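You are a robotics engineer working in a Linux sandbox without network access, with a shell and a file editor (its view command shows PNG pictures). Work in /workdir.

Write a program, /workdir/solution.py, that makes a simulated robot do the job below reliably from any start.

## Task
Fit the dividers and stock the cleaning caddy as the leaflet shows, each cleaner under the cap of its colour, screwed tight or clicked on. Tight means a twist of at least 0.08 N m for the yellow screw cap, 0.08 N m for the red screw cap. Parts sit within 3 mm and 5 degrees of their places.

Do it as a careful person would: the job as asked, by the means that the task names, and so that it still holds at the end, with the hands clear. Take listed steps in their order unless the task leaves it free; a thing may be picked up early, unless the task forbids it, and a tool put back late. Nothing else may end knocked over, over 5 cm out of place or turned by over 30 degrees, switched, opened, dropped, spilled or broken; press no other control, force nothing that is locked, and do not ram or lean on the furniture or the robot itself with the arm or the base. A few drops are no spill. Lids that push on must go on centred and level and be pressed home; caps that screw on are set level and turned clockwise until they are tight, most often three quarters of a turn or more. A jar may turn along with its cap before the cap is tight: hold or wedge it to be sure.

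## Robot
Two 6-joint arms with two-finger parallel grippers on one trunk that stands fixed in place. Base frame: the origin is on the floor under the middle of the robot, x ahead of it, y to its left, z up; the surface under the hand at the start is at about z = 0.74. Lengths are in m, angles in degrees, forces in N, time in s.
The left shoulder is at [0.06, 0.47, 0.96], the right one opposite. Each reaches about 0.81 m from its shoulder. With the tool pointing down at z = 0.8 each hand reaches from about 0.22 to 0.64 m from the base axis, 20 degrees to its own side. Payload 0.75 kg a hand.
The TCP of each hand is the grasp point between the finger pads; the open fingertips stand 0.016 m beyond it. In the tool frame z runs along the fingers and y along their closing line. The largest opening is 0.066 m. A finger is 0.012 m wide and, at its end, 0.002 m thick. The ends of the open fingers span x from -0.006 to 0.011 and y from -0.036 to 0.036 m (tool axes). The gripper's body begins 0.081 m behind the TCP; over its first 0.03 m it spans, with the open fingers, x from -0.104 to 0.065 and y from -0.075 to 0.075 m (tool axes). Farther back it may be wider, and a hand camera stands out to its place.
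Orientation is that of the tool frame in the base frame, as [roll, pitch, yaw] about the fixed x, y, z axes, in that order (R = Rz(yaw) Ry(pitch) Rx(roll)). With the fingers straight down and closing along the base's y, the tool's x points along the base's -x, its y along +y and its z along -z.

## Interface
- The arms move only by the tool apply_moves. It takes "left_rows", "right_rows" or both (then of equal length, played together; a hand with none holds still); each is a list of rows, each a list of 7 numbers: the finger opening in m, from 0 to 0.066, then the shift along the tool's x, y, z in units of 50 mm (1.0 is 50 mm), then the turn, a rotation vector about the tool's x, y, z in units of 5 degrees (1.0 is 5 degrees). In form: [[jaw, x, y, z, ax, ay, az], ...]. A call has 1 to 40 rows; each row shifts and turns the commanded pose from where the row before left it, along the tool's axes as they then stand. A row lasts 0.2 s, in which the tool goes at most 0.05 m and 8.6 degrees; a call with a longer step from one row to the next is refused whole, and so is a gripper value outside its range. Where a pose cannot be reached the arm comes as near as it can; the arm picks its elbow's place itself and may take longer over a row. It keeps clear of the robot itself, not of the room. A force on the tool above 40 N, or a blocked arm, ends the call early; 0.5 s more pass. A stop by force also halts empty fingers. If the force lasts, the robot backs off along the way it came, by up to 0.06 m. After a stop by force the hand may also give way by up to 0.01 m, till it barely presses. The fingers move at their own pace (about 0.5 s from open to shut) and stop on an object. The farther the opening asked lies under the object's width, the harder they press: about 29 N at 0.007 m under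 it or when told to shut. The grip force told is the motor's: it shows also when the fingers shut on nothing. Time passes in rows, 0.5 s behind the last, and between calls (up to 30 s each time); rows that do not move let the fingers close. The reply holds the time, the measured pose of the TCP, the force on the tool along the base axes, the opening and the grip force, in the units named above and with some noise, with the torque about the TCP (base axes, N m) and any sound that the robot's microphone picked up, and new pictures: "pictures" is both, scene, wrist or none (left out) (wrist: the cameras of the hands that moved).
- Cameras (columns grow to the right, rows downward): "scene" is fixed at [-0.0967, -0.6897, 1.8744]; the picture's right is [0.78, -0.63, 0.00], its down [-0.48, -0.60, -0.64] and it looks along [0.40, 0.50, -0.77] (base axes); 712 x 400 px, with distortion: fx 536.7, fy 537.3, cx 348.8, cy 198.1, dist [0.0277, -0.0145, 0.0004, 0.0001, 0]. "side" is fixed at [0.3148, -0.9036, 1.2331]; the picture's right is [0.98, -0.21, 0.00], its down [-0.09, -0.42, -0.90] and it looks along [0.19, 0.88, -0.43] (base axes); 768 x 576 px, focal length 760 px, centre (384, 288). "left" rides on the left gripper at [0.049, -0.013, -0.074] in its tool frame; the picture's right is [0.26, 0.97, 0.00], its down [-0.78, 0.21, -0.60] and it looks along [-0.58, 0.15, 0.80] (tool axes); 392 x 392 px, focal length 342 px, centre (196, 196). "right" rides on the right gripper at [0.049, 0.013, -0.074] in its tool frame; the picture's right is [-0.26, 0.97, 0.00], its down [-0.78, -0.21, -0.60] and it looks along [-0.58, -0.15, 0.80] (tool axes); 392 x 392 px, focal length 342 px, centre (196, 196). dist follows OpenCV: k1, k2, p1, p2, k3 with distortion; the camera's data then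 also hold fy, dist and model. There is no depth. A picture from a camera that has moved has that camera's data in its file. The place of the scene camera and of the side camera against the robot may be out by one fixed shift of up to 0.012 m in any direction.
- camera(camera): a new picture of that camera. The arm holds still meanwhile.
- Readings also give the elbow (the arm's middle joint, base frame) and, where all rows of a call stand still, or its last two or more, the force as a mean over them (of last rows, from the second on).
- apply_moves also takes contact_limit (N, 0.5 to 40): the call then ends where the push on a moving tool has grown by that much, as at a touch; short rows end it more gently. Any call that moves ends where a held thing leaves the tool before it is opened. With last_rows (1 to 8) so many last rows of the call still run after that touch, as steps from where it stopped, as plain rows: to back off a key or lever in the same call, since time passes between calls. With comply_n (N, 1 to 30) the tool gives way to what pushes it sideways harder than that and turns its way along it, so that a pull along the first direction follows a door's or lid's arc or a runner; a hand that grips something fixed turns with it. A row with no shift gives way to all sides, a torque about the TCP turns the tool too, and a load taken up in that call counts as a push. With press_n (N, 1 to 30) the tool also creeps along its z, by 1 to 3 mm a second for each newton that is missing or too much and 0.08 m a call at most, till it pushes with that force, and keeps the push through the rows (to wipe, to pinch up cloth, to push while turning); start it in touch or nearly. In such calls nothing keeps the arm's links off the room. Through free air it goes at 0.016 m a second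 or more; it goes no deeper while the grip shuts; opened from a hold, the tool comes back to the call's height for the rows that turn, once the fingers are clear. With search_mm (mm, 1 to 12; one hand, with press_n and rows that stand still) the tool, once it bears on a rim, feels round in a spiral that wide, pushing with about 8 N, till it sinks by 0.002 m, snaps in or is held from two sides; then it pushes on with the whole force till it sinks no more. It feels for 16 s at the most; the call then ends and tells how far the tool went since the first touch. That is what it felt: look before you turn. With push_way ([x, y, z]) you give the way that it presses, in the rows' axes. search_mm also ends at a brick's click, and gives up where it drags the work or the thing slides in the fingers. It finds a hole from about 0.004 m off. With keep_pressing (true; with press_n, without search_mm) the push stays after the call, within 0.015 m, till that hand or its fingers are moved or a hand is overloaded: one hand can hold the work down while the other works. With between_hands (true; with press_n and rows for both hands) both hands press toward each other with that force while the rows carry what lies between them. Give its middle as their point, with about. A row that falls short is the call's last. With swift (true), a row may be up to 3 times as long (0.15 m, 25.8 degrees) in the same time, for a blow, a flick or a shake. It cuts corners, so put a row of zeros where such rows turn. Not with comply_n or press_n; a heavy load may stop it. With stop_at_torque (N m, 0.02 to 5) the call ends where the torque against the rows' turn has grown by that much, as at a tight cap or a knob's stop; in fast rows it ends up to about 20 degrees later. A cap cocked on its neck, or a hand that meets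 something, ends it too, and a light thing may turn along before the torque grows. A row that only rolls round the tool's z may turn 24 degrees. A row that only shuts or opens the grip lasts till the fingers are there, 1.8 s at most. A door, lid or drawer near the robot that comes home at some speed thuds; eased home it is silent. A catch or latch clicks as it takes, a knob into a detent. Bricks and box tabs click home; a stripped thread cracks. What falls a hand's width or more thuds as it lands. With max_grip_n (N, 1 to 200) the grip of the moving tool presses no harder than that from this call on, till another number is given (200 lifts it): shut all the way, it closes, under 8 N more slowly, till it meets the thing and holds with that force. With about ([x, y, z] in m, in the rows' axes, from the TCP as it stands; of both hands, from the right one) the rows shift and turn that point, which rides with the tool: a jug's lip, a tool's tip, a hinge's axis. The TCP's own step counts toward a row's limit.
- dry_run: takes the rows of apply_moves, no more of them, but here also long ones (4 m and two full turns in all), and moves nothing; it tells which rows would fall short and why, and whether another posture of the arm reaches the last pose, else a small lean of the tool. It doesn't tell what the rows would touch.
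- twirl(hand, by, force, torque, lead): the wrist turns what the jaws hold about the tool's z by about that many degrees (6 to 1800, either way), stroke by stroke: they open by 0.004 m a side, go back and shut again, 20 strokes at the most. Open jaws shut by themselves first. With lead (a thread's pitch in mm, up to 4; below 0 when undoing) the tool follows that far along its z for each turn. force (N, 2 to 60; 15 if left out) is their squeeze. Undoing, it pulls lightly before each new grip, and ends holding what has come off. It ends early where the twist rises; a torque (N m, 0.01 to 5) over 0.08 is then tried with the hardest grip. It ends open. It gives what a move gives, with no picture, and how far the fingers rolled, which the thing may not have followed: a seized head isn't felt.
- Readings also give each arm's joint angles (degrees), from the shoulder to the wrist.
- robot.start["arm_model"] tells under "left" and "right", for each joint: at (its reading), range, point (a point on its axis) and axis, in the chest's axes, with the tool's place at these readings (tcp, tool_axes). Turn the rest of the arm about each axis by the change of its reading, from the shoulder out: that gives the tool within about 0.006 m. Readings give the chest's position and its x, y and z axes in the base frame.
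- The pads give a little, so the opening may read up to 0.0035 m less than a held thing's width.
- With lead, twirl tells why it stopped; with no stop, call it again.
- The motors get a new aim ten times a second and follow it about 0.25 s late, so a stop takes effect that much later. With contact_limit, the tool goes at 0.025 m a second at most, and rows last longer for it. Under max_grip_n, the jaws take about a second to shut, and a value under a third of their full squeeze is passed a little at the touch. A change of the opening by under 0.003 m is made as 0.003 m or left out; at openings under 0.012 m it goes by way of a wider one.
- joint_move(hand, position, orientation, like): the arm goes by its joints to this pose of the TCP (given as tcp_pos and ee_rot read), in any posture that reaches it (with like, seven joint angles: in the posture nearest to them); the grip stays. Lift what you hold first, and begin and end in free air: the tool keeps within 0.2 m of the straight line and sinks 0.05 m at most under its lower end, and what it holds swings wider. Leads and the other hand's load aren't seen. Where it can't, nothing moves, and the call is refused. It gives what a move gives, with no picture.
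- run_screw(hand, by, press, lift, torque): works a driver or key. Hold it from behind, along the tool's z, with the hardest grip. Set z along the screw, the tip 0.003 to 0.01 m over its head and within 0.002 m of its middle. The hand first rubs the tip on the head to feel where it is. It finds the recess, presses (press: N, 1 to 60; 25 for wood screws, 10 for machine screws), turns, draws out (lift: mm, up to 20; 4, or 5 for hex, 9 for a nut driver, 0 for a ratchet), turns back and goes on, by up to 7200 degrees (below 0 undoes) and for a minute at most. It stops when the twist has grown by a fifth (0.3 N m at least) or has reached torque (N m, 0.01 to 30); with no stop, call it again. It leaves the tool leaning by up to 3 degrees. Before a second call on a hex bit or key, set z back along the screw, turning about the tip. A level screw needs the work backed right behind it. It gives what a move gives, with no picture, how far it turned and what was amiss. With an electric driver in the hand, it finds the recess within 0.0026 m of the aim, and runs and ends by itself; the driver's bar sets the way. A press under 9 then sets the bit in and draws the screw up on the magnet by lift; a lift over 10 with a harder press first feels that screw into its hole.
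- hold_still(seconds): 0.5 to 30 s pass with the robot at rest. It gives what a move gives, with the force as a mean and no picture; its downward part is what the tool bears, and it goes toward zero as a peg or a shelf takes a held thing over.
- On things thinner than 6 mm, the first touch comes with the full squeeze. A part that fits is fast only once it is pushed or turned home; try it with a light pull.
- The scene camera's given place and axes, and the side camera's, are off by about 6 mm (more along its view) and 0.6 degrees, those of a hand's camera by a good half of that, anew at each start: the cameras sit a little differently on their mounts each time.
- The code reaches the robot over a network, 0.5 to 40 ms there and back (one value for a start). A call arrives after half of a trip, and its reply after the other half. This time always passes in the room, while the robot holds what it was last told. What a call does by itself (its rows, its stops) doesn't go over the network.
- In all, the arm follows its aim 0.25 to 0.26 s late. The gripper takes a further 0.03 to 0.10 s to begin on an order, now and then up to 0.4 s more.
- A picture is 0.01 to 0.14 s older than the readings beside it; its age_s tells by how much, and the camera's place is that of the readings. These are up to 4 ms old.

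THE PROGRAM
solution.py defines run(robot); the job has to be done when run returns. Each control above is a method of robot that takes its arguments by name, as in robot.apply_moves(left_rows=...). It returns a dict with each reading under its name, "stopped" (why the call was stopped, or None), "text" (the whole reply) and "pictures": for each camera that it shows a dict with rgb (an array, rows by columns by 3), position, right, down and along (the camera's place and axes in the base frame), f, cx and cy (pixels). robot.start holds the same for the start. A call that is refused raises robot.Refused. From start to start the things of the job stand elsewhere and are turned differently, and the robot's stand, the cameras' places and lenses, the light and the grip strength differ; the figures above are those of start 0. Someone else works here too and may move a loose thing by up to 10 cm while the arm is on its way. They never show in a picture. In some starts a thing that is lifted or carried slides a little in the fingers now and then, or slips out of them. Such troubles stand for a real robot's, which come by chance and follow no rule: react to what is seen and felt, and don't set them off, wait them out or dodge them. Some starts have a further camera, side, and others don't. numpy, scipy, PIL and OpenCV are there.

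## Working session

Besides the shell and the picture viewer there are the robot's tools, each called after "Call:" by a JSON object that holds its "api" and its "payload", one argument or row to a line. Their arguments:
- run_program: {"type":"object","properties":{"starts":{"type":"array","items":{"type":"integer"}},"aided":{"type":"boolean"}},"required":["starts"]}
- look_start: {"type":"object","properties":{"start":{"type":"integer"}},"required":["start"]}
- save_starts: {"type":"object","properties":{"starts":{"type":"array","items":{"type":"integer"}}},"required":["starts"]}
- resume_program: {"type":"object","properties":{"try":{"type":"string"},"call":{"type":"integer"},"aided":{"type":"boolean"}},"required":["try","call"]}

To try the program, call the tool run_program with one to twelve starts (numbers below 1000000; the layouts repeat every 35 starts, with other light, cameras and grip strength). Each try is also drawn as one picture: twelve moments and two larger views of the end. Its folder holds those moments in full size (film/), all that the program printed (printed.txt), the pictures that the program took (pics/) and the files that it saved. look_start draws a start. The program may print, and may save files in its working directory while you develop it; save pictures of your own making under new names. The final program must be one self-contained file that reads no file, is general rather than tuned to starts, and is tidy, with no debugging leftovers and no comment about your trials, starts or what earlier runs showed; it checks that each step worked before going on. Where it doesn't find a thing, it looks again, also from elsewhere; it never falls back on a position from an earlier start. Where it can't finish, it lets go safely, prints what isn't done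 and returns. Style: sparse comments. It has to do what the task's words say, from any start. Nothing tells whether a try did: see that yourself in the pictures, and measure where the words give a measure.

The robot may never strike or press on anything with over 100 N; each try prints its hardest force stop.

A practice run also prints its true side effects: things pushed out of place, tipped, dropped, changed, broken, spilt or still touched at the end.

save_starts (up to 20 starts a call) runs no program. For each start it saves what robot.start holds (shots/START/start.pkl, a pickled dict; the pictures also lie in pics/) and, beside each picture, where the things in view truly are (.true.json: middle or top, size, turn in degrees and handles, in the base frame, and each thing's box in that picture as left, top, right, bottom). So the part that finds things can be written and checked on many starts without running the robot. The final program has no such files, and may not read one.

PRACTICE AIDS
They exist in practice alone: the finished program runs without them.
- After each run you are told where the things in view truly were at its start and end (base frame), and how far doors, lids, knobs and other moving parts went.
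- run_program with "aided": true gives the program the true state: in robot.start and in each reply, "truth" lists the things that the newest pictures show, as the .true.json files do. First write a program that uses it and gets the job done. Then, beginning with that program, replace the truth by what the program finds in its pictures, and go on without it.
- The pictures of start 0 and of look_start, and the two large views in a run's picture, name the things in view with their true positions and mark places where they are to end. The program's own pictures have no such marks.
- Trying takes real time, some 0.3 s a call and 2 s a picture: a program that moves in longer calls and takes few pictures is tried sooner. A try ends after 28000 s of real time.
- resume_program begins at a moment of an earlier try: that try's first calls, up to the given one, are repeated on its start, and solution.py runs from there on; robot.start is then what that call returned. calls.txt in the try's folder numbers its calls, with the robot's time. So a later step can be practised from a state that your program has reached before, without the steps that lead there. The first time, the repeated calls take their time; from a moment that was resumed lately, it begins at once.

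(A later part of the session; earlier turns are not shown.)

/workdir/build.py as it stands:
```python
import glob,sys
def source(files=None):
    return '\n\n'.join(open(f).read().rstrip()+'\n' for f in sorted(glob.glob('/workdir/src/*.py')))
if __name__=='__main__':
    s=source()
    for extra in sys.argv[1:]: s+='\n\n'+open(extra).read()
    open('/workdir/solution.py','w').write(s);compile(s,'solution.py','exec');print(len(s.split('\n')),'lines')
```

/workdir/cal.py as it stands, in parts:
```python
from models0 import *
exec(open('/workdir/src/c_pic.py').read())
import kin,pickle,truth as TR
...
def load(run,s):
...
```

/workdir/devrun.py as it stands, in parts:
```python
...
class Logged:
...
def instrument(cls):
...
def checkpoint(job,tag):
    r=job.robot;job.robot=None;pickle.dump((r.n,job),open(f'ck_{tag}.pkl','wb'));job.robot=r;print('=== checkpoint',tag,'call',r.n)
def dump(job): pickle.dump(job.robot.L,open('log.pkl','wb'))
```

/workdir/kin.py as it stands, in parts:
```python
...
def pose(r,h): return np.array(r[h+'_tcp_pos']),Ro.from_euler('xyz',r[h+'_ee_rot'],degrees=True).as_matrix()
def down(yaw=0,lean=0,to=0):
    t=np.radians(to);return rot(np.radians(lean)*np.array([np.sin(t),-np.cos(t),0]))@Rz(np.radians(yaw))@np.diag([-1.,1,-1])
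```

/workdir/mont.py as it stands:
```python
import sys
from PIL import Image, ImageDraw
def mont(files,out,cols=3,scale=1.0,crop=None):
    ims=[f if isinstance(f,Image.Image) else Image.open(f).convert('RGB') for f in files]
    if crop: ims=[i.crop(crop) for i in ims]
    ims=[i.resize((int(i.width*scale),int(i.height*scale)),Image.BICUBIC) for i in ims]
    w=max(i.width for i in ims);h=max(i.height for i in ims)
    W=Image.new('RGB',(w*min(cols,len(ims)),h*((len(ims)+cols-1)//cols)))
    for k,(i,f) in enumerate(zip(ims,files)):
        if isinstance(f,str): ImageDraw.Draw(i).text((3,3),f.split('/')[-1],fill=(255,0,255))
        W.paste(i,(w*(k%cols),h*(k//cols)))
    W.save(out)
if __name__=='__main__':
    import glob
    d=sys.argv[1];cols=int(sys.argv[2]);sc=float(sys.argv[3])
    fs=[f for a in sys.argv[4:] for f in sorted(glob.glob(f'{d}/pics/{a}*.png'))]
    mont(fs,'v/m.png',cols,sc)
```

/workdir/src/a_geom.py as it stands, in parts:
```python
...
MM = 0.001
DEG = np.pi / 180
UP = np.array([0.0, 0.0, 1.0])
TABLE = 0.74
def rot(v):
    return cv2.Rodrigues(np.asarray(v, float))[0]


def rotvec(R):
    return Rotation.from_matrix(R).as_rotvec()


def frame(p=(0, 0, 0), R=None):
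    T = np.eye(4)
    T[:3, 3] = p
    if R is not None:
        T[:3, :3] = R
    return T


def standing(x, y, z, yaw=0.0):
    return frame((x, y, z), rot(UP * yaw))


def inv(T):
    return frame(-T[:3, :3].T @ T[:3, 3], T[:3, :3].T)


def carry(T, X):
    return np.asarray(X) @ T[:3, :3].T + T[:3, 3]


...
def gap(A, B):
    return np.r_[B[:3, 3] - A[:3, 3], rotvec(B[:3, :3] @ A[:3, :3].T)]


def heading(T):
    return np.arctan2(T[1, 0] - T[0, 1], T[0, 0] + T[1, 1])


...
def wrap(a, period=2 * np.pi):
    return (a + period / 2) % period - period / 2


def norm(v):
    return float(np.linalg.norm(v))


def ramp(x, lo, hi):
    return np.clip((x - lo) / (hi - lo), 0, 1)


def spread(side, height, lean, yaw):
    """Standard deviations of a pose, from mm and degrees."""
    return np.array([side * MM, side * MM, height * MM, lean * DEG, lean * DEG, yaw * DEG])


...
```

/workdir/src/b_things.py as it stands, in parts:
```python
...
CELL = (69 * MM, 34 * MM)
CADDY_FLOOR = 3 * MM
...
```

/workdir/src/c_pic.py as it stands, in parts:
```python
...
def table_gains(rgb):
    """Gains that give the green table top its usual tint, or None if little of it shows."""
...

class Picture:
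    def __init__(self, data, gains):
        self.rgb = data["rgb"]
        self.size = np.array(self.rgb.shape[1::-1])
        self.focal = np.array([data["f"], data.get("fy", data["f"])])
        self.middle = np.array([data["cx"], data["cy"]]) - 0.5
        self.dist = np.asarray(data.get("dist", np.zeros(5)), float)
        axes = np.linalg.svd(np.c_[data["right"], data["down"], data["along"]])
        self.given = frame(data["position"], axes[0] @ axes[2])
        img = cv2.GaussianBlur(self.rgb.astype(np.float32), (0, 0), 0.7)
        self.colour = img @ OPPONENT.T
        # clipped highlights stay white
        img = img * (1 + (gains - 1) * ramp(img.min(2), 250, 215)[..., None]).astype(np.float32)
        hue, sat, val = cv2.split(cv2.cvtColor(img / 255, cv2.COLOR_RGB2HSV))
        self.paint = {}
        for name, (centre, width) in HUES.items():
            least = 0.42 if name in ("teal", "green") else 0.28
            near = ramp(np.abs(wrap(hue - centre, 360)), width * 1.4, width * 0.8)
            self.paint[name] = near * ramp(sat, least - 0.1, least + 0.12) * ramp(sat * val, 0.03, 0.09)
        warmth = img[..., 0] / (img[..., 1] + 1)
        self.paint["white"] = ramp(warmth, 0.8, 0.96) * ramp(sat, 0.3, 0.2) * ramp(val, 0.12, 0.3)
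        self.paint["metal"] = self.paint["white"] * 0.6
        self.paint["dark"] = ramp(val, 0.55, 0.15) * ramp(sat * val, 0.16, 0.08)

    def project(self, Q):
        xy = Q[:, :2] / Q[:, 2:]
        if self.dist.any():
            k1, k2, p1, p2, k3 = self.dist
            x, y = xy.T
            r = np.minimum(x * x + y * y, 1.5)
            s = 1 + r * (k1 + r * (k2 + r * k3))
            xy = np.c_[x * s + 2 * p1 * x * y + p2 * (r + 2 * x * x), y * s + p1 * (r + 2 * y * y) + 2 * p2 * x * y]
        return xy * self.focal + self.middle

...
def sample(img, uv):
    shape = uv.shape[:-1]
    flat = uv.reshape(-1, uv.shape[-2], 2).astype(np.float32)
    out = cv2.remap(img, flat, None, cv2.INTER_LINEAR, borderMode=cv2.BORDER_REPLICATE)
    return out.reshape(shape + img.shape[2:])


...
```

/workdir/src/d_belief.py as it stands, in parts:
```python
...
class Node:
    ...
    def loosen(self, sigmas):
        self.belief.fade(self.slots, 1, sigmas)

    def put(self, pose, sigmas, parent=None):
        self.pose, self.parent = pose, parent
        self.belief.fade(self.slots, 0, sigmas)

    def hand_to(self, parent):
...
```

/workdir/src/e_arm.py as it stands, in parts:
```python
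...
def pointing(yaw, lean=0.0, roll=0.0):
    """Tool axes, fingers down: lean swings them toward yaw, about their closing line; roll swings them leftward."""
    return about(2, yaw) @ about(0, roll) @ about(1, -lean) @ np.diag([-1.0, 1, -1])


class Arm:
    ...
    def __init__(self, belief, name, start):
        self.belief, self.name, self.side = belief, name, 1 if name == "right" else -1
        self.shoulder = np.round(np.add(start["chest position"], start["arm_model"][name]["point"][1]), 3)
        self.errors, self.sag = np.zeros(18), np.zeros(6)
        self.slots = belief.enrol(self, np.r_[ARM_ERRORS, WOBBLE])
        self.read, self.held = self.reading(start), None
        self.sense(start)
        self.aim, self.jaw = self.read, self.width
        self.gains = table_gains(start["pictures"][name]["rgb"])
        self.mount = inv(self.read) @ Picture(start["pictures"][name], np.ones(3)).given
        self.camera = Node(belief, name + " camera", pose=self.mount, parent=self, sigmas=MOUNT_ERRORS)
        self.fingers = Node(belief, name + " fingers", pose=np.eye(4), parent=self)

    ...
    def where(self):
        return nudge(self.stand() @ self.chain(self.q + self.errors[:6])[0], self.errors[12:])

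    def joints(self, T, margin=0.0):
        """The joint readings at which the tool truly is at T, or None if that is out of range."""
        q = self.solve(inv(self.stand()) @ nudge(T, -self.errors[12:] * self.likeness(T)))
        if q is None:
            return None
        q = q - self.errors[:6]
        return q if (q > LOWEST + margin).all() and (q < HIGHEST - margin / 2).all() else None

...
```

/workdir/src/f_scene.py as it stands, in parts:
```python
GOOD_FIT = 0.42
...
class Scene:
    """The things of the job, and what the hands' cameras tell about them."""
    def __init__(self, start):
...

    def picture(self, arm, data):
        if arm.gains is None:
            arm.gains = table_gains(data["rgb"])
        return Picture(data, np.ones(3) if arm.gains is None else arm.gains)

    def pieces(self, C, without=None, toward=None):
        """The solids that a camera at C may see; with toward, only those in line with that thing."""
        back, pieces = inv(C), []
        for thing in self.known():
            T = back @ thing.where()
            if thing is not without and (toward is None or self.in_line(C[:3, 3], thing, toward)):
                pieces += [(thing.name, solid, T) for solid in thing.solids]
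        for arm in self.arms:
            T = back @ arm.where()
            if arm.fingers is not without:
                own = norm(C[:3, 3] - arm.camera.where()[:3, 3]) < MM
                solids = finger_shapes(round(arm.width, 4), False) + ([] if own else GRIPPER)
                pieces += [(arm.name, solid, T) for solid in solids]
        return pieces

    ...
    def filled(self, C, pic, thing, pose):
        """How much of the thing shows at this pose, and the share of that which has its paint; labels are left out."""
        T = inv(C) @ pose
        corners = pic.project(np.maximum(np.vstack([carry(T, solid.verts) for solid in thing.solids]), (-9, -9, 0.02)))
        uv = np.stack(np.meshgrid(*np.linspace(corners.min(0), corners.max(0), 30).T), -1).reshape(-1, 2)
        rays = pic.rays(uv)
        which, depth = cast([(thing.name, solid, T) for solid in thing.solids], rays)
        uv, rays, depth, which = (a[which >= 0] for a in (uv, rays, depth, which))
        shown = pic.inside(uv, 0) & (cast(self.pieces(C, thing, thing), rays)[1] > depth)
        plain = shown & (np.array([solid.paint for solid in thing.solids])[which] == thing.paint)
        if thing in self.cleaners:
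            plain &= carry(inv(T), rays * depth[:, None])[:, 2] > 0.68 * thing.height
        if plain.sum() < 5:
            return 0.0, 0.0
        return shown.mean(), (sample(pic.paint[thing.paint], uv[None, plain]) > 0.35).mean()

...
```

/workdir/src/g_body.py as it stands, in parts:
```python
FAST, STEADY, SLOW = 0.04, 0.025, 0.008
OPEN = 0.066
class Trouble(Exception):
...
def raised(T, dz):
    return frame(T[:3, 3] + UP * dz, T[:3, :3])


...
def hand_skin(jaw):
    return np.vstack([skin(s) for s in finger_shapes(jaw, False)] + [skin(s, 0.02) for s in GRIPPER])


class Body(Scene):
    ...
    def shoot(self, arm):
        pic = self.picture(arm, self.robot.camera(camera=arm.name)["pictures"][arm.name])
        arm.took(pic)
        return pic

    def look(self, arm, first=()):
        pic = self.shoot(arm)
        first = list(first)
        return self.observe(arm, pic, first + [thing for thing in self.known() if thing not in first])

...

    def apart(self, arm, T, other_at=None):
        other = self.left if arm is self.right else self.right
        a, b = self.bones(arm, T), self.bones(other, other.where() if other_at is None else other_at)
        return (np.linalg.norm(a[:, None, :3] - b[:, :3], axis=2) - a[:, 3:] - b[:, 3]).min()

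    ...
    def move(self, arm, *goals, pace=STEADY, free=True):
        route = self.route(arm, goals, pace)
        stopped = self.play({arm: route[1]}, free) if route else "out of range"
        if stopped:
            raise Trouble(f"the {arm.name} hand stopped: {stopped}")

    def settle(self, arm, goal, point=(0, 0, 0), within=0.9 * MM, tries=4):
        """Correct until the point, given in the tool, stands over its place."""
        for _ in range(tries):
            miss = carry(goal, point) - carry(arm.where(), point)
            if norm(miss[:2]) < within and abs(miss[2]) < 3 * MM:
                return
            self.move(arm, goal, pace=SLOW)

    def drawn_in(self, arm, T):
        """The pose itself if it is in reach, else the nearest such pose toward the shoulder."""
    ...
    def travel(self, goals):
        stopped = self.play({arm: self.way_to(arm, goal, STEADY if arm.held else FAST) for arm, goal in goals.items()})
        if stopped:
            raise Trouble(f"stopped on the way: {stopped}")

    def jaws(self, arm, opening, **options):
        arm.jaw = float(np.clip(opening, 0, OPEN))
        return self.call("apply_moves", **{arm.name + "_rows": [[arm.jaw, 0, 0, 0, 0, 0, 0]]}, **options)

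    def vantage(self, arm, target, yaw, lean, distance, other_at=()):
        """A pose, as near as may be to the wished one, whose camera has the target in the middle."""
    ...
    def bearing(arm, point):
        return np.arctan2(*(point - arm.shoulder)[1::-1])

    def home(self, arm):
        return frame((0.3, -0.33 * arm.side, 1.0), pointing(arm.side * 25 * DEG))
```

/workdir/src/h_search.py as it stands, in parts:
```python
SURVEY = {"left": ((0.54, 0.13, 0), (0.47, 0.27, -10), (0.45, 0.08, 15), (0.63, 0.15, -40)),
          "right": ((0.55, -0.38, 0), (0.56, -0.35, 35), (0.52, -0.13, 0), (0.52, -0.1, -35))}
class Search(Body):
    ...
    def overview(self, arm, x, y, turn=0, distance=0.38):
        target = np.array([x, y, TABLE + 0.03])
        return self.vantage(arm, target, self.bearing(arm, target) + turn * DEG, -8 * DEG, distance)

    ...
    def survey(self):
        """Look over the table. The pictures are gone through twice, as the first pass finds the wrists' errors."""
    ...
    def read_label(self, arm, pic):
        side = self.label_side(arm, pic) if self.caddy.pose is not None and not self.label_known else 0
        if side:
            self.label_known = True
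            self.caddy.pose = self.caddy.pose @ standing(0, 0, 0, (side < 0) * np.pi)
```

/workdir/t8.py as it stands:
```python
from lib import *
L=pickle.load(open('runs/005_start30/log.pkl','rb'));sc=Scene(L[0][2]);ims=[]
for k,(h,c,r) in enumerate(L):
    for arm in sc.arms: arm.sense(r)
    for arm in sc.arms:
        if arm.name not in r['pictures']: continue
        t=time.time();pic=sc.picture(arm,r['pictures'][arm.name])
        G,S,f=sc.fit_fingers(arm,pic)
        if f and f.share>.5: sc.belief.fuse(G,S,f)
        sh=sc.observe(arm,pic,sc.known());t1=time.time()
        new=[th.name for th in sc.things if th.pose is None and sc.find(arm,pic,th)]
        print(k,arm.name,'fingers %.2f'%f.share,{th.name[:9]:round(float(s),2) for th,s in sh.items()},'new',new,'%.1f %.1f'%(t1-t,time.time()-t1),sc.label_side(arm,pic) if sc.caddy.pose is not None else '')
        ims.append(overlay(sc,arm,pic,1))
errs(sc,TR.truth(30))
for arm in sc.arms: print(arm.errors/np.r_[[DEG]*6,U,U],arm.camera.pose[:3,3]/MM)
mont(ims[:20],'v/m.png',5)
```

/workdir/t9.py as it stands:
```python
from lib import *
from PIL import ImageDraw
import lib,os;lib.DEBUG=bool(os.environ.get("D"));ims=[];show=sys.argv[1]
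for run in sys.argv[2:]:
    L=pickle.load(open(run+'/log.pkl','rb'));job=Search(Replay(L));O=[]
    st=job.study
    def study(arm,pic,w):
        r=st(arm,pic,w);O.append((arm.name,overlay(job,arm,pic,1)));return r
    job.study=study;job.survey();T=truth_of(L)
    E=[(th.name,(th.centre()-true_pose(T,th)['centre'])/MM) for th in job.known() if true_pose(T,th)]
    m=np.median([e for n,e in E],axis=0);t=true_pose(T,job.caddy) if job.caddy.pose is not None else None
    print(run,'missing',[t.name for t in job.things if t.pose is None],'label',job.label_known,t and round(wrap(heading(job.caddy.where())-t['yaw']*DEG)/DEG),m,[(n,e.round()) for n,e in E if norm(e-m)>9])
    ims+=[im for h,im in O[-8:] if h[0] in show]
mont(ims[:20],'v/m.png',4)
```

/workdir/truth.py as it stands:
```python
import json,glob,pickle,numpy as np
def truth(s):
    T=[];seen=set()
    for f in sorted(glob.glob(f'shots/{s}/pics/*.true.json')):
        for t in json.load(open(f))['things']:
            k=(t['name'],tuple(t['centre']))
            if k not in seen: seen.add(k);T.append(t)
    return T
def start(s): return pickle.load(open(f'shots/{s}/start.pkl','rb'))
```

```bash
cd /workdir && cat > t10.py <<'E'
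from lib import *
ims=[]
for run,idx in(('runs/009_start7',(2,11,9)),('runs/009_start4',(2,5,11,3)),('runs/009_start5',(11,)),('runs/009_start2',(5,))):
    L=pickle.load(open(run+'/log.pkl','rb'));sc=Scene(L[0][2])
    for k in idx:
        h=L[k][1]['camera'];arm=getattr(sc,h);p=sc.picture(arm,L[k][2]['pictures'][h])
        P=p.paint;col=dict(red=(255,0,0),orange=(255,128,0),yellow=(255,255,0),green=(0,255,0),teal=(0,255,255),blue=(0,0,255),purple=(160,0,255),white=(130,130,130))
        im=sum(P[n][...,None]*np.array(c) for n,c in col.items())
        ims+=[Image.fromarray(p.rgb),Image.fromarray(np.clip(im,0,255).astype(np.uint8))];print(run,k,arm.gains)
mont(ims,'v/m.png',6,.8)
E
python3 t10.py
```

```text
runs/009_start7 2 [  0.91   1.00   0.98]
runs/009_start7 11 [  0.91   1.00   0.98]
runs/009_start7 9 [  0.94   1.00   0.95]
runs/009_start4 2 [  0.91   1.00   0.95]
runs/009_start4 5 [  0.91   1.00   0.95]
runs/009_start4 11 [  0.91   1.00   0.95]
runs/009_start4 3 [  0.87   1.00   1.00]
runs/009_start5 11 [  0.91   1.00   0.95]
runs/009_start2 5 [  0.93   1.00   0.97]
```

View /workdir/v/m.png

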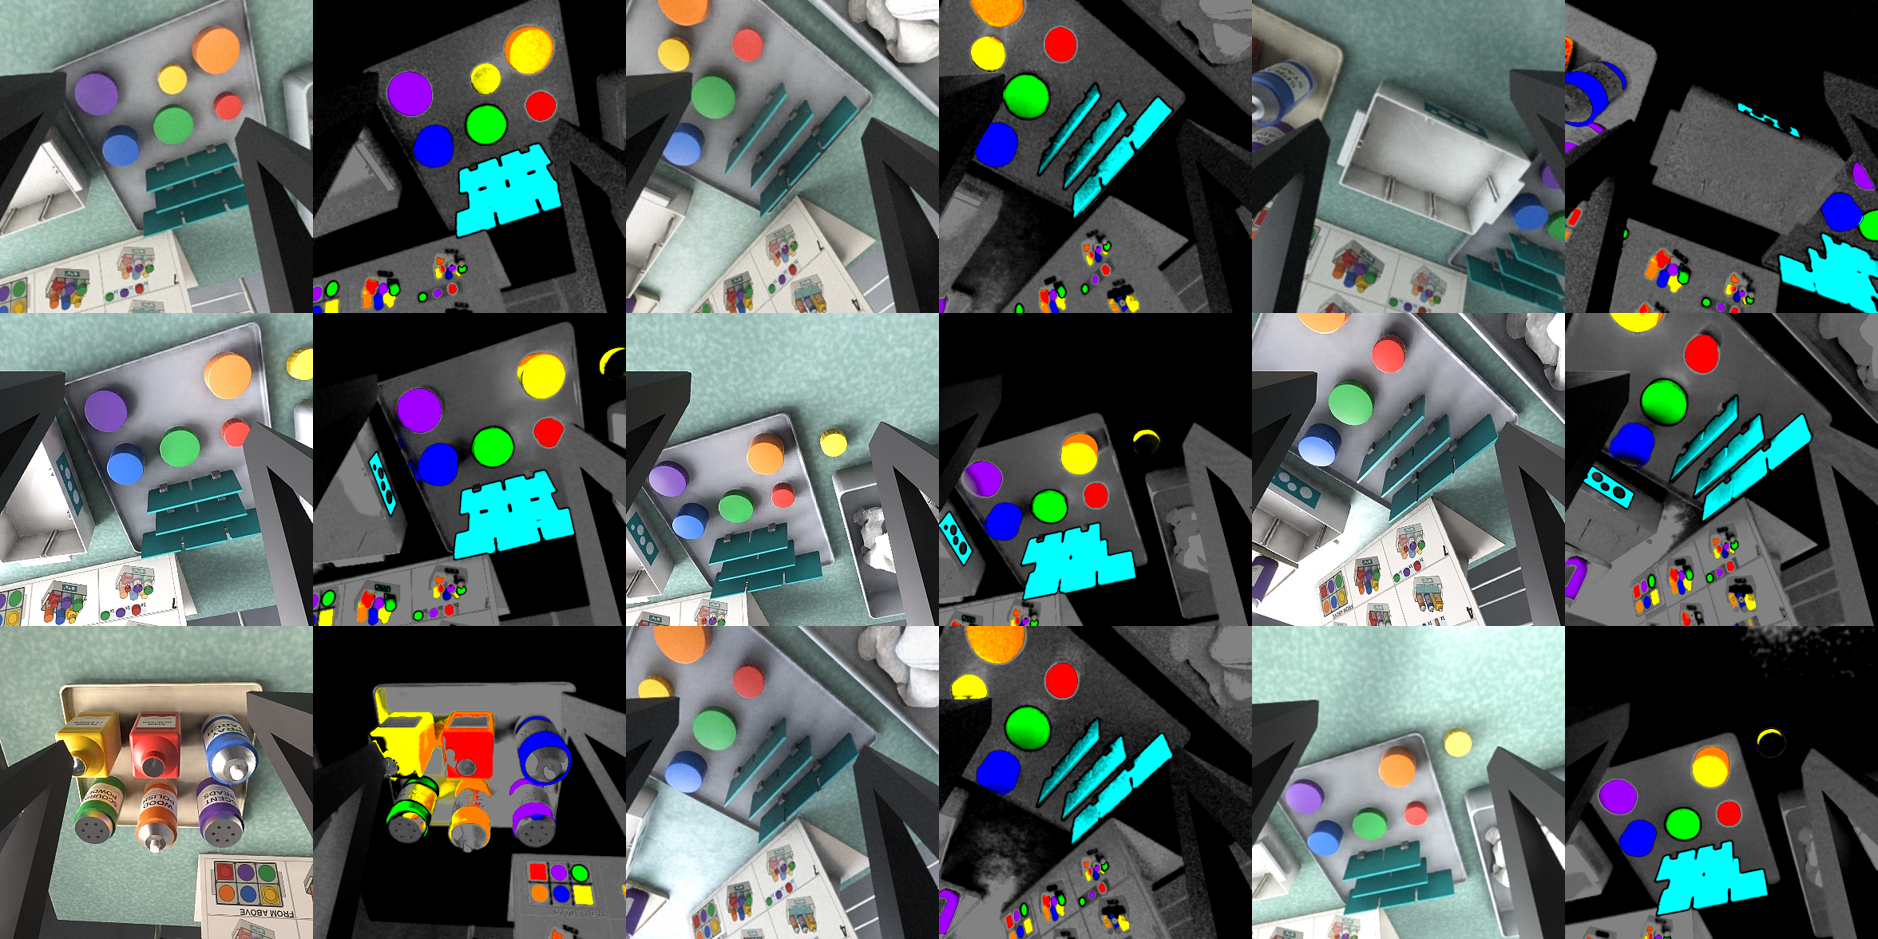

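```bash
cd /workdir && cat > t11.py <<'E'
from lib import *
import json,collections
S=collections.defaultdict(list);tint=[]
for s in range(38):
    r=TR.start(s)
    for h in('left','right'):
        rgb=r['pictures'][h]['rgb'];b=cv2.blur(rgb,(3,3))
        px=cv2.blur(rgb,(5,5))[::4,::4].reshape(-1,3).astype(float);px=px[(px[:,1]>60)&(px.max(1)<235)];re,bl=px[:,0]/px[:,1],px[:,2]/px[:,1]
        t=px[(re>.55)&(re<.93)&(bl>.76)&(bl<1.1)&(bl>re)]
        if len(t)>400: tint.append(np.r_[np.median(t/t[:,1:2],0),np.median(t[:,1])])
        for t in json.load(open(f'shots/{s}/pics/000_{h}.true.json'))['things']:
            if 'box' not in t: continue
            l,tp,ri,bo=t['box'];w=t['name'].split()
            if min(l,tp)<=0 or max(ri,bo)>=391: continue
            if w[-1] in('cap','lid','caddy'):
                c=b[(tp+bo)//2,(l+ri)//2].astype(float)
                if c.max()>90: S[w[0]].append(c)
print('tint',np.percentile(tint,[0,10,50,90,100],axis=0))
for k,v in S.items():
    v=np.array(v);hsv=cv2.cvtColor(v[None].astype(np.float32)/255,cv2.COLOR_RGB2HSV)[0];m=(hsv[:,1]>.15)|(k=='cleaning');hsv=hsv[m];v=v[m]
    if k=='red': hsv[:,0]=wrap(hsv[:,0],360)
    print(k,len(v),'hue',np.percentile(hsv[:,0],[0,5,50,95,100]),'sat',np.percentile(hsv[:,1],[0,5,50,100]),'val',np.percentile(hsv[:,2],[0,50,100]))
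    if k=='cleaning': print(np.percentile(v/v[:,1:2],[5,25,50,75,95],axis=0))
E
python3 t11.py
```

```text
tint [[  0.76   1.00   0.86 112.00]
 [  0.80   1.00   0.90 132.60]
 [  0.84   1.00   0.93 158.00]
 [  0.87   1.00   0.97 177.80]
 [  0.89   1.00   1.02 194.00]]
yellow 28 hue [ 46.67  47.91  54.66  60.30  60.54] sat [  0.44   0.50   0.62   0.73] val [  0.40   1.00   1.00]
blue 32 hue [193.78 214.02 216.62 218.06 218.68] sat [  0.53   0.63   0.67   0.73] val [  0.74   0.91   1.00]
orange 24 hue [ 22.62  27.63  30.33  38.06  60.00] sat [  0.46   0.54   0.63   0.72] val [  0.83   0.99   1.00]
green 32 hue [123.12 124.58 130.47 135.23 136.52] sat [  0.48   0.55   0.59   0.62] val [  0.61   0.76   1.00]
purple 32 hue [257.88 260.38 266.94 276.46 281.71] sat [  0.41   0.48   0.52   0.57] val [  0.54   0.76   1.00]
red 32 hue [  2.16   2.75   3.93   5.90   9.62] sat [  0.51   0.64   0.69   0.71] val [  0.79   0.96   1.00]
cleaning 16 hue [ 17.14  23.04  44.75 174.00 216.00] sat [  0.02   0.02   0.04   0.11] val [  0.67   0.89   1.00]
[[  0.97   1.00   0.93]
 [  0.98   1.00   0.95]
 [  1.01   1.00   0.97]
 [  1.02   1.00   0.99]
 [  1.05   1.00   1.00]]
```

```bash
cd /workdir && python3 - <<'E'
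s=open('src/c_pic.py').read()
a=s.index('class Picture')
s='''# hue and its tolerance in degrees, and the saturation from which a paint counts
HUES = {"red": (2, 13, 0.33), "orange": (29, 13, 0.38), "yellow": (54, 12, 0.36), "green": (122, 22, 0.3),
        "teal": (182, 15, 0.34), "blue": (216, 20, 0.28), "purple": (272, 28, 0.26)}
OPPONENT = np.array([[0.23, 0.23, 0.23], [0.707, -0.707, 0.0], [0.408, 0.408, -0.816]], np.float32)


'''+s[a:]
s=s.replace("def __init__(self, data, gains):","def __init__(self, data):")
a=s.index('        # clipped highlights');b=s.index('    def project')
s=s[:a]+'''        hue, sat, val = cv2.split(cv2.cvtColor(img / 255, cv2.COLOR_RGB2HSV))
        self.paint = {}
        for name, (centre, width, least) in HUES.items():
            off = wrap(hue - centre, 360)
            if name == "orange":  # where red is clipped, orange drifts toward yellow
                off = np.where(off > 0, off * ramp(img[..., 0], 262, 238), off)
            self.paint[name] = (ramp(np.abs(off), width * 1.25, width * 0.8) * ramp(sat, least - 0.1, least + 0.1)
                                * ramp(sat * val, 0.03, 0.09))
        warmth = img[..., 0] / (img[..., 1] + 1)
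        self.paint["white"] = ramp(warmth, 0.8, 1.0) * ramp(sat, 0.3, 0.2) * ramp(val, 0.12, 0.3)
        self.paint["metal"] = self.paint["white"] * 0.6
        self.paint["dark"] = ramp(val, 0.55, 0.15) * ramp(sat * val, 0.16, 0.08)

'''+s[b:]
s=s.replace('''        self.focal = np.array([data["f"], data.get("fy", data["f"])])''','''        self.focal = np.array([data["f"], data.get("fy", data["f"])])''')
open('src/c_pic.py','w').write(s)
s=open('src/e_arm.py').read()
s=s.replace('''        self.gains = table_gains(start["pictures"][name]["rgb"])
''','').replace(', np.ones(3)).given',').given');open('src/e_arm.py','w').write(s)
s=open('src/f_scene.py').read()
a=s.index('    def picture(');b=s.index('    def pieces');s=s[:a]+s[b:]
s=s.replace('''(sample(pic.paint[thing.paint], uv[None, plain]) > 0.35).mean()''','''(sample(pic.paint[thing.paint], uv[None, plain]) > (0.5 if thing is self.caddy else 0.2)).mean()''')
open('src/f_scene.py','w').write(s)
s=open('src/g_body.py').read().replace('self.picture(arm, self.robot','Picture(self.robot');open('src/g_body.py','w').write(s)
E
sed -i 's/sc.picture(arm,/Picture(/; s/;print(run,k,arm.gains)//' t10.py t8.py; python3 t10.py; python3 t9.py r runs/009_start*; python3 t10.py
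```

```text
runs/009_start1 missing [] label True -1 [  7.86  -0.77  -0.02] []
runs/009_start2 missing [] label True 0 [  2.50  -6.54  -0.05] []
runs/009_start4 missing ['yellow bottle', 'green shaker'] label True 0 [  1.10  -3.59  -0.10] []
runs/009_start5 missing [] label False -1 [  2.69   7.51   0.24] []
runs/009_start7 missing ['short divider 1'] label True 1 [  0.58   2.96  -0.04] []
runs/009_start9 missing [] label True 1 [  3.73   4.10   0.01] []
```

View /workdir/v/m.png

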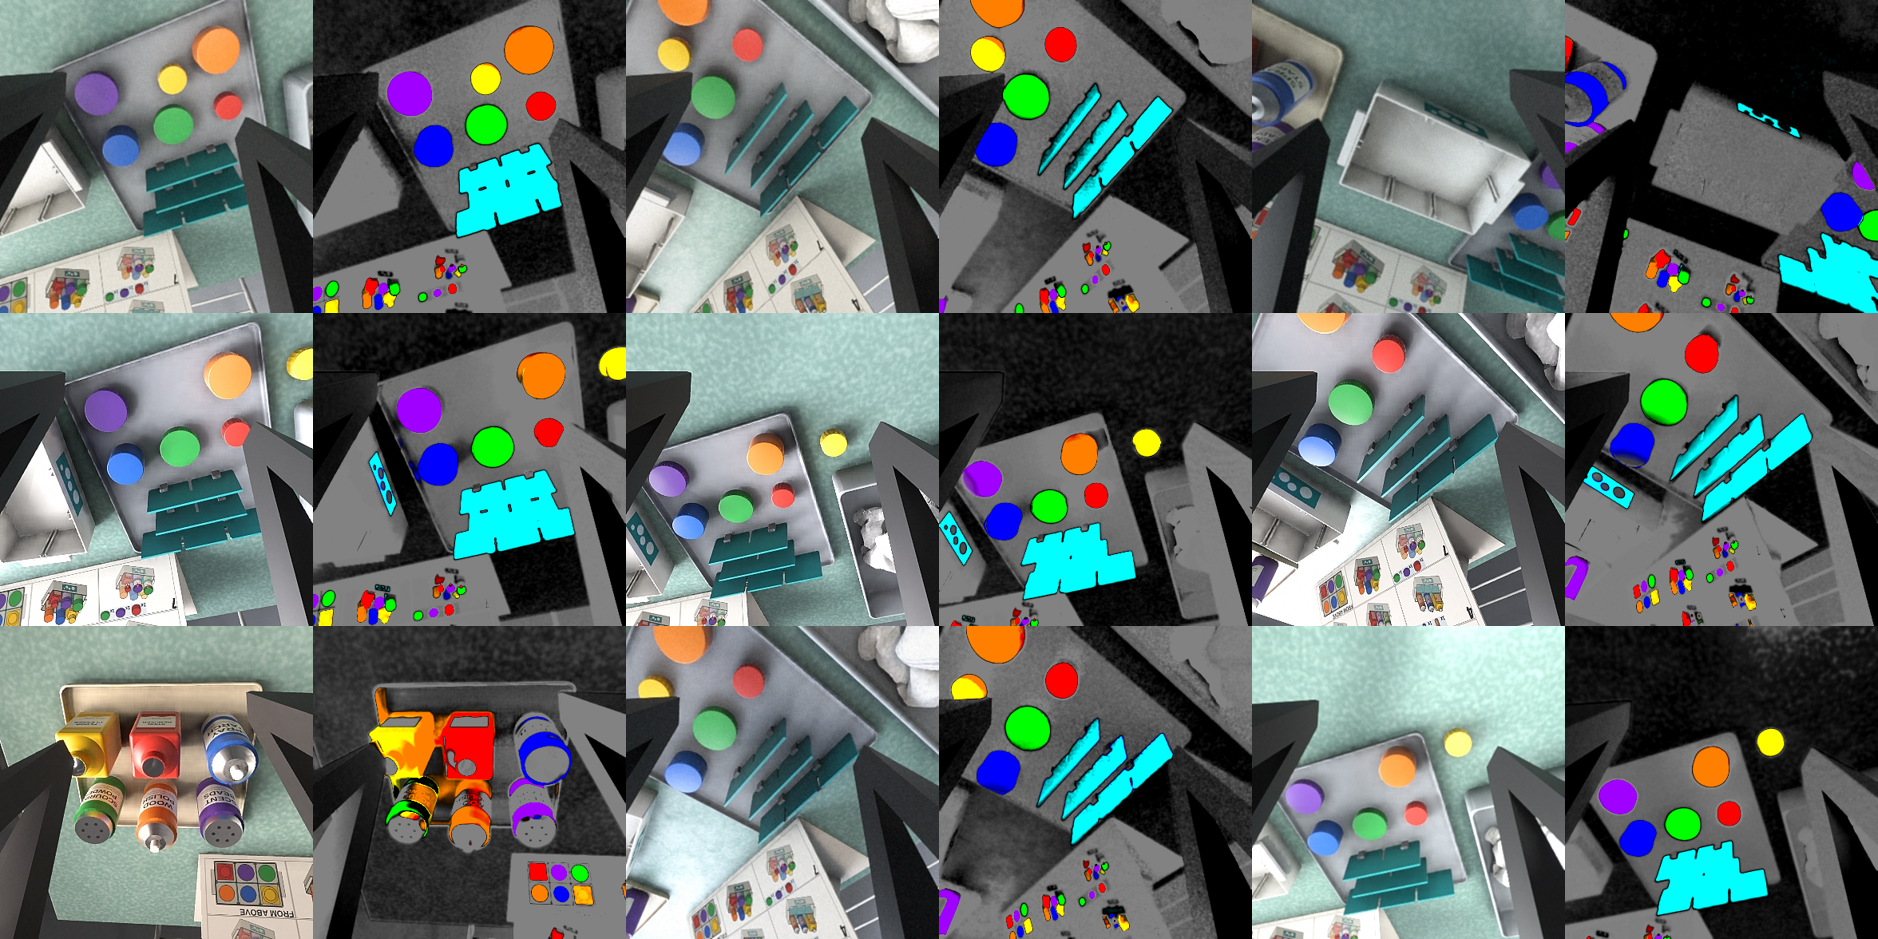

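```bash
cd /workdir && sed -i 's/"orange": (29, 13, 0.38), "yellow": (54, 12, 0.36)/"orange": (27, 13, 0.38), "yellow": (52, 16, 0.36)/' src/c_pic.py && python3 t9.py r runs/009_start* runs/008_start0 2>&1 | head -6
cat >> src/h_search.py <<'E'

    def seek(self, arm, thing):
        """Look for a thing around its last known place, then all over the table."""
        spots = [] if thing.pose is None else [(*thing.centre()[:2], turn) for turn in (0, 40, -40)]
        tries = [(arm, spot) for spot in spots + list(SURVEY[arm.name])]
        tries += [(each, (x, -y * each.side, turn)) for each in (arm, self.other(arm))
                  for x, y, turn in product((0.55, 0.33), (0.1, 0.28, 0.45), (-25, 25))]
        for each, spot in tries:
            if each.held:
                continue
            try:
                self.travel({each: self.overview(each, *spot)})
            except Trouble:
                continue
            if self.study(each, self.shoot(each), [thing]).get(thing, 0) > GOOD_FIT:
                return
        raise Trouble(f"the {thing.name} cannot be found")

    def find_label(self):
        arm = self.right
        for k in range(6):
            if self.label_known:
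                return
            T = self.caddy.where()
            facing = heading(T) + np.pi / 2
            facing = wrap(facing - self.bearing(arm, T[:3, 3]), np.pi) + self.bearing(arm, T[:3, 3]) + (k % 2) * np.pi
            eye = arm if k < 4 else self.left
            try:
                self.travel({eye: self.vantage(eye, self.caddy.centre(), wrap(facing), 0, 0.28 + 0.04 * (k // 2))})
            except Trouble:
                continue
            pic = self.shoot(eye)
            self.study(eye, pic, [self.caddy])
            self.read_label(eye, pic)
        if not self.label_known:
            raise Trouble("the caddy's label cannot be seen")
E
python3 - <<'E'
s=open('/workdir/src/g_body.py').read()
s=s.replace('''    def apart(self, arm, T, other_at=None):
        other = self.left if arm is self.right else self.right
''','''    def other(self, arm):
        return self.left if arm is self.right else self.right

    def apart(self, arm, T, other_at=None):
        other = self.other(arm)
''')
open('/workdir/src/g_body.py','w').write(s)
E
cat > src/i_handle.py <<'E'
PAD = np.array([2.5, 0, 6]) * MM
BENCH = standing(0.295, 0.03, TABLE, -np.pi / 2)
Grip = namedtuple("Grip", "cost tool point width opening")


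def gripping(cost, point, R, width, opening):
    point = np.array(point, float)
    return Grip(cost, frame(point - R @ PAD, R), point, width, opening)


class Handling(Search):
    """Choosing grips, and picking things up and setting them down."""

    def grips(self, arm, thing):
        """Ways to take a thing, as tool poses in the thing's frame."""
        if thing is self.caddy:
            for side, x, yaw, lean, roll in product((1, -1), (0, 12, -12), (0, 180), range(-10, 41, 10), (0, 5, -5, 10, -10)):
                yield gripping(abs(x) + abs(lean) + 5 * abs(roll), np.array([x, side * 67.7, 49]) * MM,
                               pointing(yaw * DEG, lean * DEG, roll * DEG), 3 * MM, 0.03)
        elif thing.kind == "divider":
            spots = (0, 18, 55, 70, 82) if thing is self.dividers[0] else (18, 32, 45)
            for x, side, yaw, lean, roll in product(spots, (1, -1), (0, 180), range(0, 41, 10), range(-36, 37, 3)):
                yield gripping(0.12 * x + 0.3 * lean + 2 * abs(roll), np.array([side * x, 0, 47]) * MM,
                               pointing(yaw * DEG, lean * DEG, roll * DEG), 3 * MM, 0.02)
        else:
            base = heading(thing.where())
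            height = {"bottle": 74 * MM, "shaker": 74 * MM, "can": 88 * MM}.get(thing.kind, max(12.5 * MM, 0.66 * thing.height))
            yaws = base + np.arange(4) * np.pi / 2 if thing.kind == "bottle" else np.radians(np.arange(-180, 180, 15))
            leans = (0,) if thing.height > 0.018 > thing.half[0] else range(0, 36, 5)
            for yaw, lean, roll in product(yaws, leans, (0,) if thing.kind == "cap" else (0, 3, -3)):
                cost = lean + 6 * abs(roll) + 0.2 * abs(wrap(yaw - self.bearing(arm, thing.centre()))) / DEG
                width = 2 * thing.half[0]
                yield gripping(cost, UP * height, pointing(yaw - base, lean * DEG, roll * DEG), width, min(OPEN, width + 0.018))

    def hand_room(self, T, jaw, thing, placed=None):
        return self.room(carry(T, hand_skin(round(jaw, 3))), [thing], placed)

    def squared(self, thing, tool, point):
        """The tool's pose on the thing once the fingers have squeezed it square."""
        across = tool[:3, 1] * (1, 1, 0)
        if thing.kind in ("caddy", "divider", "bottle"):
            across = np.rint(across / np.abs(across).max() * 0.7)
        turn = np.cross(tool[:3, 1], across / norm(across))
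        R = rot(turn * np.arcsin(norm(turn)) / max(norm(turn), 1e-9)) @ tool[:3, :3]
        return frame(point - R @ (carry(inv(tool), point) * (1, 0, 1)), R)

    def choose(self, arm, thing, places, lift, rise, shun=()):
        """The easiest grip that has room and reach both where the thing stands and at one of its places."""
        T, options = thing.where(), []
        for grip in sorted(self.grips(arm, thing), key=lambda grip: grip.cost):
            if options and grip.cost > min(option[0] for option in options):
                break
            tool = T @ grip.tool
            if arm.joints(tool, 3 * DEG) is None or arm.joints(raised(tool, lift)) is None:
                continue
            spare = self.hand_room(tool, grip.opening, thing)
            held = self.squared(thing, grip.tool, grip.point)
            for extra, place in places if spare > MM else ():
                tool = place @ held
                if arm.joints(tool, 4 * DEG) is not None and arm.joints(raised(tool, rise), 2 * DEG) is not None:
                    room = min(spare, self.hand_room(tool, min(OPEN, grip.width + 0.01), thing))
                    again = sum(norm(rotvec(grip.tool[:3, :3].T @ R)) < 0.4 for R in shun)
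                    if room > MM or thing.kind == "divider":
                        room = spare if thing.kind == "divider" else room
                        options.append((grip.cost + extra + 4 * max(0, 7 - room / MM) + 25 * again, grip, place))
        if not options:
            raise Trouble(f"no grip on the {thing.name} is in reach")
        return min(options, key=lambda option: option[0])[1:]

    def pick(self, arm, thing, grip, lift):
        hover = thing.height - grip.point[2] + 0.03
        arm.jaw = OPEN
        self.travel({arm: self.drawn_in(arm, raised(thing.where() @ grip.tool, hover))})
        if self.look(arm, [thing]).get(thing, 0) < GOOD_FIT:
            raise Trouble(f"the {thing.name} is not where it was")
        arm.jaw = grip.opening
        tool = thing.where() @ grip.tool
        self.move(arm, raised(tool, hover - 0.014), pace=SLOW)
        self.settle(arm, raised(tool, hover - 0.016), within=1.5 * MM, tries=2)
        self.move(arm, tool, pace=SLOW)
        self.settle(arm, tool, within=1.5 * MM, tries=2)
        self.jaws(arm, 0)
        if not grip.width - 5 * MM < arm.width < grip.width + 6 * MM or arm.width < MM:
            raise Trouble(f"the fingers missed the {thing.name}")
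        thing.hand_to(arm)
        thing.pose, arm.held = inv(self.squared(thing, inv(thing.pose), grip.point)), thing
        thing.loosen(spread(1.5, 1.5, 2, 1.5))
        self.move(arm, raised(arm.where(), lift), pace=0.015)

    def holding(self, arm, pose):
        """The tool's pose that puts its load at this pose."""
        return pose @ inv(arm.held.pose)

    def release(self, arm, parent, opening):
        thing, arm.held = arm.held, None
        thing.hand_to(parent)
        self.jaws(arm, opening)
        return thing

    def stand(self, thing, z, sigmas):
        thing.put(standing(*thing.pose[:2, 3], z, heading(thing.pose)), sigmas, thing.parent)

    def post(self, arm, target, others):
        """Where the free hand watches the other one's work from."""
        return self.vantage(arm, target, self.bearing(arm, target) - arm.side * 10 * DEG, 25 * DEG, 0.25, others)
E
cat > src/j_job.py <<'E'
class Job(Handling):
    def fetch_caddy(self):
        arm, caddy = self.right, self.caddy
        self.travel({self.left: self.home(self.left)})
        turn = wrap(heading(BENCH) - heading(caddy.where()))
        places = [(200 * share, standing(*BENCH[:3, 3], heading(BENCH) - share * turn)) for share in (0, 0.3, 0.6, 1)]
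        grip, place = self.choose(arm, caddy, places, 0.03, 0.03)
        self.pick(arm, caddy, grip, 0.03)
        self.look(arm, [caddy])
        middle = standing(*place[:2, 3], TABLE + 0.03, heading(caddy.where()))
        self.move(arm, self.drawn_in(arm, self.holding(arm, middle)), self.holding(arm, raised(place, 0.03)))
        self.look(arm, [caddy])
        self.move(arm, self.holding(arm, raised(place, 0.008)), pace=SLOW)
        self.move(arm, self.holding(arm, raised(place, -0.003)), pace=0.005, free=False)
        self.release(arm, None, 0.03)
        self.stand(caddy, TABLE, spread(3, 0.2, 0.1, 2))
        self.move(arm, raised(arm.where(), 0.05))

    def slot(self, divider):
        if divider is self.dividers[0]:
            return [standing(0, 0, CADDY_FLOOR, yaw) for yaw in (0, np.pi)]
        side = 1 if divider is self.dividers[1] else -1
        return [standing(side * CELL[0] / 2, 0, CADDY_FLOOR, yaw) for yaw in (np.pi / 2, -np.pi / 2)]

    def fit_divider(self, divider):
        arm, eye, caddy = self.left, self.right, self.caddy
        grip, place = self.choose(arm, divider, [(0, caddy.where() @ slot) for slot in self.slot(divider)], 0.04, 0.075)
        slot = inv(caddy.where()) @ place
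        print('grip',grip.point/MM,grip.cost,Rotation.from_matrix((divider.where()@grip.tool)[:3,:3]).as_euler('xyz',degrees=True))
        held = place @ self.squared(divider, grip.tool, grip.point)
        self.travel({eye: self.post(eye, place[:3, 3] + UP * 0.06, [held, raised(held, 0.08)])})
        self.look(eye, [caddy])
        self.pick(arm, divider, grip, 0.04)
        self.look(arm, [divider])

        def over(height):
            return self.holding(arm, caddy.where() @ raised(slot, height))
        self.travel({arm: over(0.078)})
        for height in (0.069, 0.063):
            for each in (arm, eye):
                self.look(each, [caddy, divider])
            print('   off',gap(caddy.where()@slot,divider.where())/U)
            self.move(arm, over(height), pace=SLOW)
            self.settle(arm, over(height), divider.pose[:3, 3])
        for height in (0.045, 0.02, 0.0):
            self.move(arm, over(height), pace=0.005, free=False)
            caddy.loosen(spread(1, 0, 0, 0.5))
            divider.loosen(spread(0.5, 0.5, 1, 1))
            for each in (arm, eye):
                self.look(each, [caddy, divider])
            print('   off',gap(caddy.where()@slot,divider.where())/U)
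        self.release(arm, caddy, 0.016)
        divider.loosen(spread(1, 3, 1, 0.5))
        self.move(arm, raised(arm.where(), 0.05))
        self.jaws(arm, OPEN)
        for each in (arm, eye):
            self.look(each, [caddy, divider])
        print('   off',gap(caddy.where()@slot,divider.where())/U)
E
cat > x1.py <<'E'
def run(robot):
    instrument(Job);job=Job(Logged(robot))
    try:
        out=sys.stdout;sys.stdout=open('quiet.txt','w');job.survey()
        for t in job.things:
            if t.pose is None: job.seek(job.left if t.kind in('cap','divider') else job.right,t)
        job.find_label();sys.stdout=out
        job.fetch_caddy();checkpoint(job,'caddy')
        for d in job.dividers: job.fit_divider(d);checkpoint(job,d.name.replace(' ',''))
    finally: dump(job)
E
python3 build.py devrun.py x1.py
```

```text
runs/009_start1 missing [] label True -1 [  7.48   0.07  -0.03] []
runs/009_start2 missing [] label True -1 [  3.34 -10.14   0.06] []
runs/009_start4 missing ['green shaker'] label True 0 [  2.09  -7.23   0.13] []
runs/009_start5 missing [] label False -1 [  3.22   8.11   0.43] []
runs/009_start7 missing ['short divider 1'] label True 1 [  0.63   2.94  -0.07] []
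runs/009_start9 missing [] label True 1 [ -0.13   6.00   0.05] []
1356 lines
```

Call:
{"api": "run_program", "payload": {
  "starts": [1],
  "aided": true
}}

```text
start 1: the program crashed; ended at 35 s after 28 calls; force stops 0; side effects: none; picture: runs/010_start1/film.png
truly, at the start (base frame, m): cleaning caddy middle [0.561, -0.128, 0.771], turned 16.0 degrees; long divider middle [0.668, 0.17, 0.772], turned -90.0 degrees; short divider middle [0.628, 0.17, 0.772], turned -90.0 degrees; short divider middle [0.588, 0.17, 0.772], turned -90.0 degrees; yellow bottle middle [0.492, -0.455, 0.8], turned -90.0 degrees; blue can middle [0.492, -0.295, 0.807], turned -90.0 degrees; orange can middle [0.588, -0.375, 0.807], turned -90.0 degrees; green shaker middle [0.588, -0.455, 0.792], turned -90.0 degrees; purple shaker middle [0.588, -0.295, 0.792], turned -90.0 degrees; red bottle middle [0.492, -0.375, 0.8], turned -90.0 degrees; yellow screw cap middle [0.448, 0.17, 0.753], turned -90.0 degrees; blue spray cap middle [0.526, 0.092, 0.76], turned -90.0 degrees; orange spray cap middle [0.448, 0.248, 0.76], turned -90.0 degrees; green shaker lid middle [0.526, 0.17, 0.751], turned -90.0 degrees; purple shaker lid middle [0.448, 0.092, 0.751], turned -90.0 degrees; red screw cap middle [0.526, 0.248, 0.753], turned -90.0 degrees
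truly, at the end (base frame, m): cleaning caddy middle [0.291, 0.04, 0.771], turned -90.0 degrees; long divider middle [0.668, 0.17, 0.772], turned -90.0 degrees; short divider middle [0.628, 0.17, 0.772], turned -90.0 degrees; short divider middle [0.588, 0.17, 0.772], turned -90.0 degrees; yellow bottle middle [0.492, -0.455, 0.8], turned -90.0 degrees; blue can middle [0.492, -0.295, 0.807], turned -90.0 degrees; orange can middle [0.588, -0.375, 0.807], turned -90.0 degrees; green shaker middle [0.588, -0.455, 0.792], turned -90.0 degrees; purple shaker middle [0.588, -0.295, 0.792], turned -90.0 degrees; red bottle middle [0.492, -0.375, 0.8], turned -90.0 degrees; yellow screw cap middle [0.448, 0.17, 0.753], turned -90.0 degrees; blue spray cap middle [0.526, 0.092, 0.76], turned -90.0 degrees; orange spray cap middle [0.448, 0.248, 0.76], turned -90.0 degrees; green shaker lid middle [0.526, 0.17, 0.751], turned -90.0 degrees; purple shaker lid middle [0.448, 0.092, 0.751], turned -90.0 degrees; red screw cap middle [0.526, 0.248, 0.753], turned -90.0 degrees
ees caddy:0.62
[16] 17s 2  r [0.5886, -0.1915, 0.822] w0.03 g0.0 F[0.8, 1.2, 1.5]  
        miss [ -1.09   2.18  -2.91   0.24   0.06  -0.22]
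[17] 18s 1  r [0.59, -0.192, 0.827] w0.03 g0.0 F[-4.2, -1.5, -1.4]  
        miss [  0.37   1.68   4.07  -0.01   0.11   0.34]
[18] 19s 1  r [0.5888, -0.1932, 0.8201] w0.03 g0.1 F[7.0, 4.1, -1.2]  
        miss [ -0.91   0.43  -2.81   0.12   0.04   0.16]
[19] 20s 4  r [0.5894, -0.1929, 0.7945] w0.03 g0.1 F[0.6, 1.3, 1.4]  
        miss [ -0.34   0.70  -1.05  -0.01   0.22   0.07]
[20] 21s 1  r [0.5893, -0.1934, 0.7926] w0.0028 g20.6 F[-5.6, -3.0, 1.8]  
[21] 22s 3  r [0.5876, -0.1941, 0.8151] w0.0028 g20.8 F[1.0, 0.3, -5.6]  
        miss [ -1.60  -0.76  -7.67  -0.27   0.65  -0.14]
   [22] right sees 
[23] 30s 35  r [0.2253, 0.0206, 0.8278] w0.0028 g20.9 F[-2.5, -7.1, -3.2]  
        miss [  1.16  -0.65   2.61   0.03  -0.61   0.32]
   [24] right sees 
[25] 31s 4  r [0.2245, 0.0203, 0.8019] w0.0028 g21.4 F[0.2, 0.6, -1.6]  
        miss [  0.30  -1.01  -1.21   0.04  -0.29  -0.13]
[26] 32s 2  r [0.2249, 0.0244, 0.7969] w0.0028 g21.0 F[-2.2, -7.9, 2.8]  
        miss [  0.72   3.15   4.86   0.55  -0.11  -0.27]
[27] 34s 1  r [0.2252, 0.0243, 0.7969] w0.0297 g0.0 F[0.0, 0.5, 0.0]  
[28] 35s 3  r [0.2258, 0.0256, 0.8502] w0.0297 g0.0 F[0.4, 0.3, -1.7]  
        miss [  0.74   1.43   3.14   0.29  -0.13  -0.33]
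Traceback (most recent call last):
  File "solution.py", line 1353, in run
    job.fetch_caddy();checkpoint(job,'caddy')
                      ~~~~~~~~~~^^^^^^^^^^^^^
  File "solution.py", line 1342, in checkpoint
    r=job.robot;job.robot=None;pickle.dump((r.n,job),open(f'ck_{tag}.pkl','wb'));job.robot=r;print('=== checkpoint',tag,'call',r.n)
                               ~~~~~~~~~~~^^^^^^^^^^^^^^^^^^^^^^^^^^^^^^^^^^^^^^
_pickle.PicklingError: Can't pickle <class '<run_path>.Job'>: import of module '<run_path>' failed

During handling of the above exception, another exception occurred:

Traceback (most recent call last):
  File "solution.py", line 1355, in run
    finally: dump(job)
             ~~~~^^^^^
  File "solution.py", line 1343, in dump
    def dump(job): pickle.dump(job.robot.L,open('log.pkl','wb'))
                               ^^^^^^^^^^^
AttributeError: 'NoneType' object has no attribute 'L'
```

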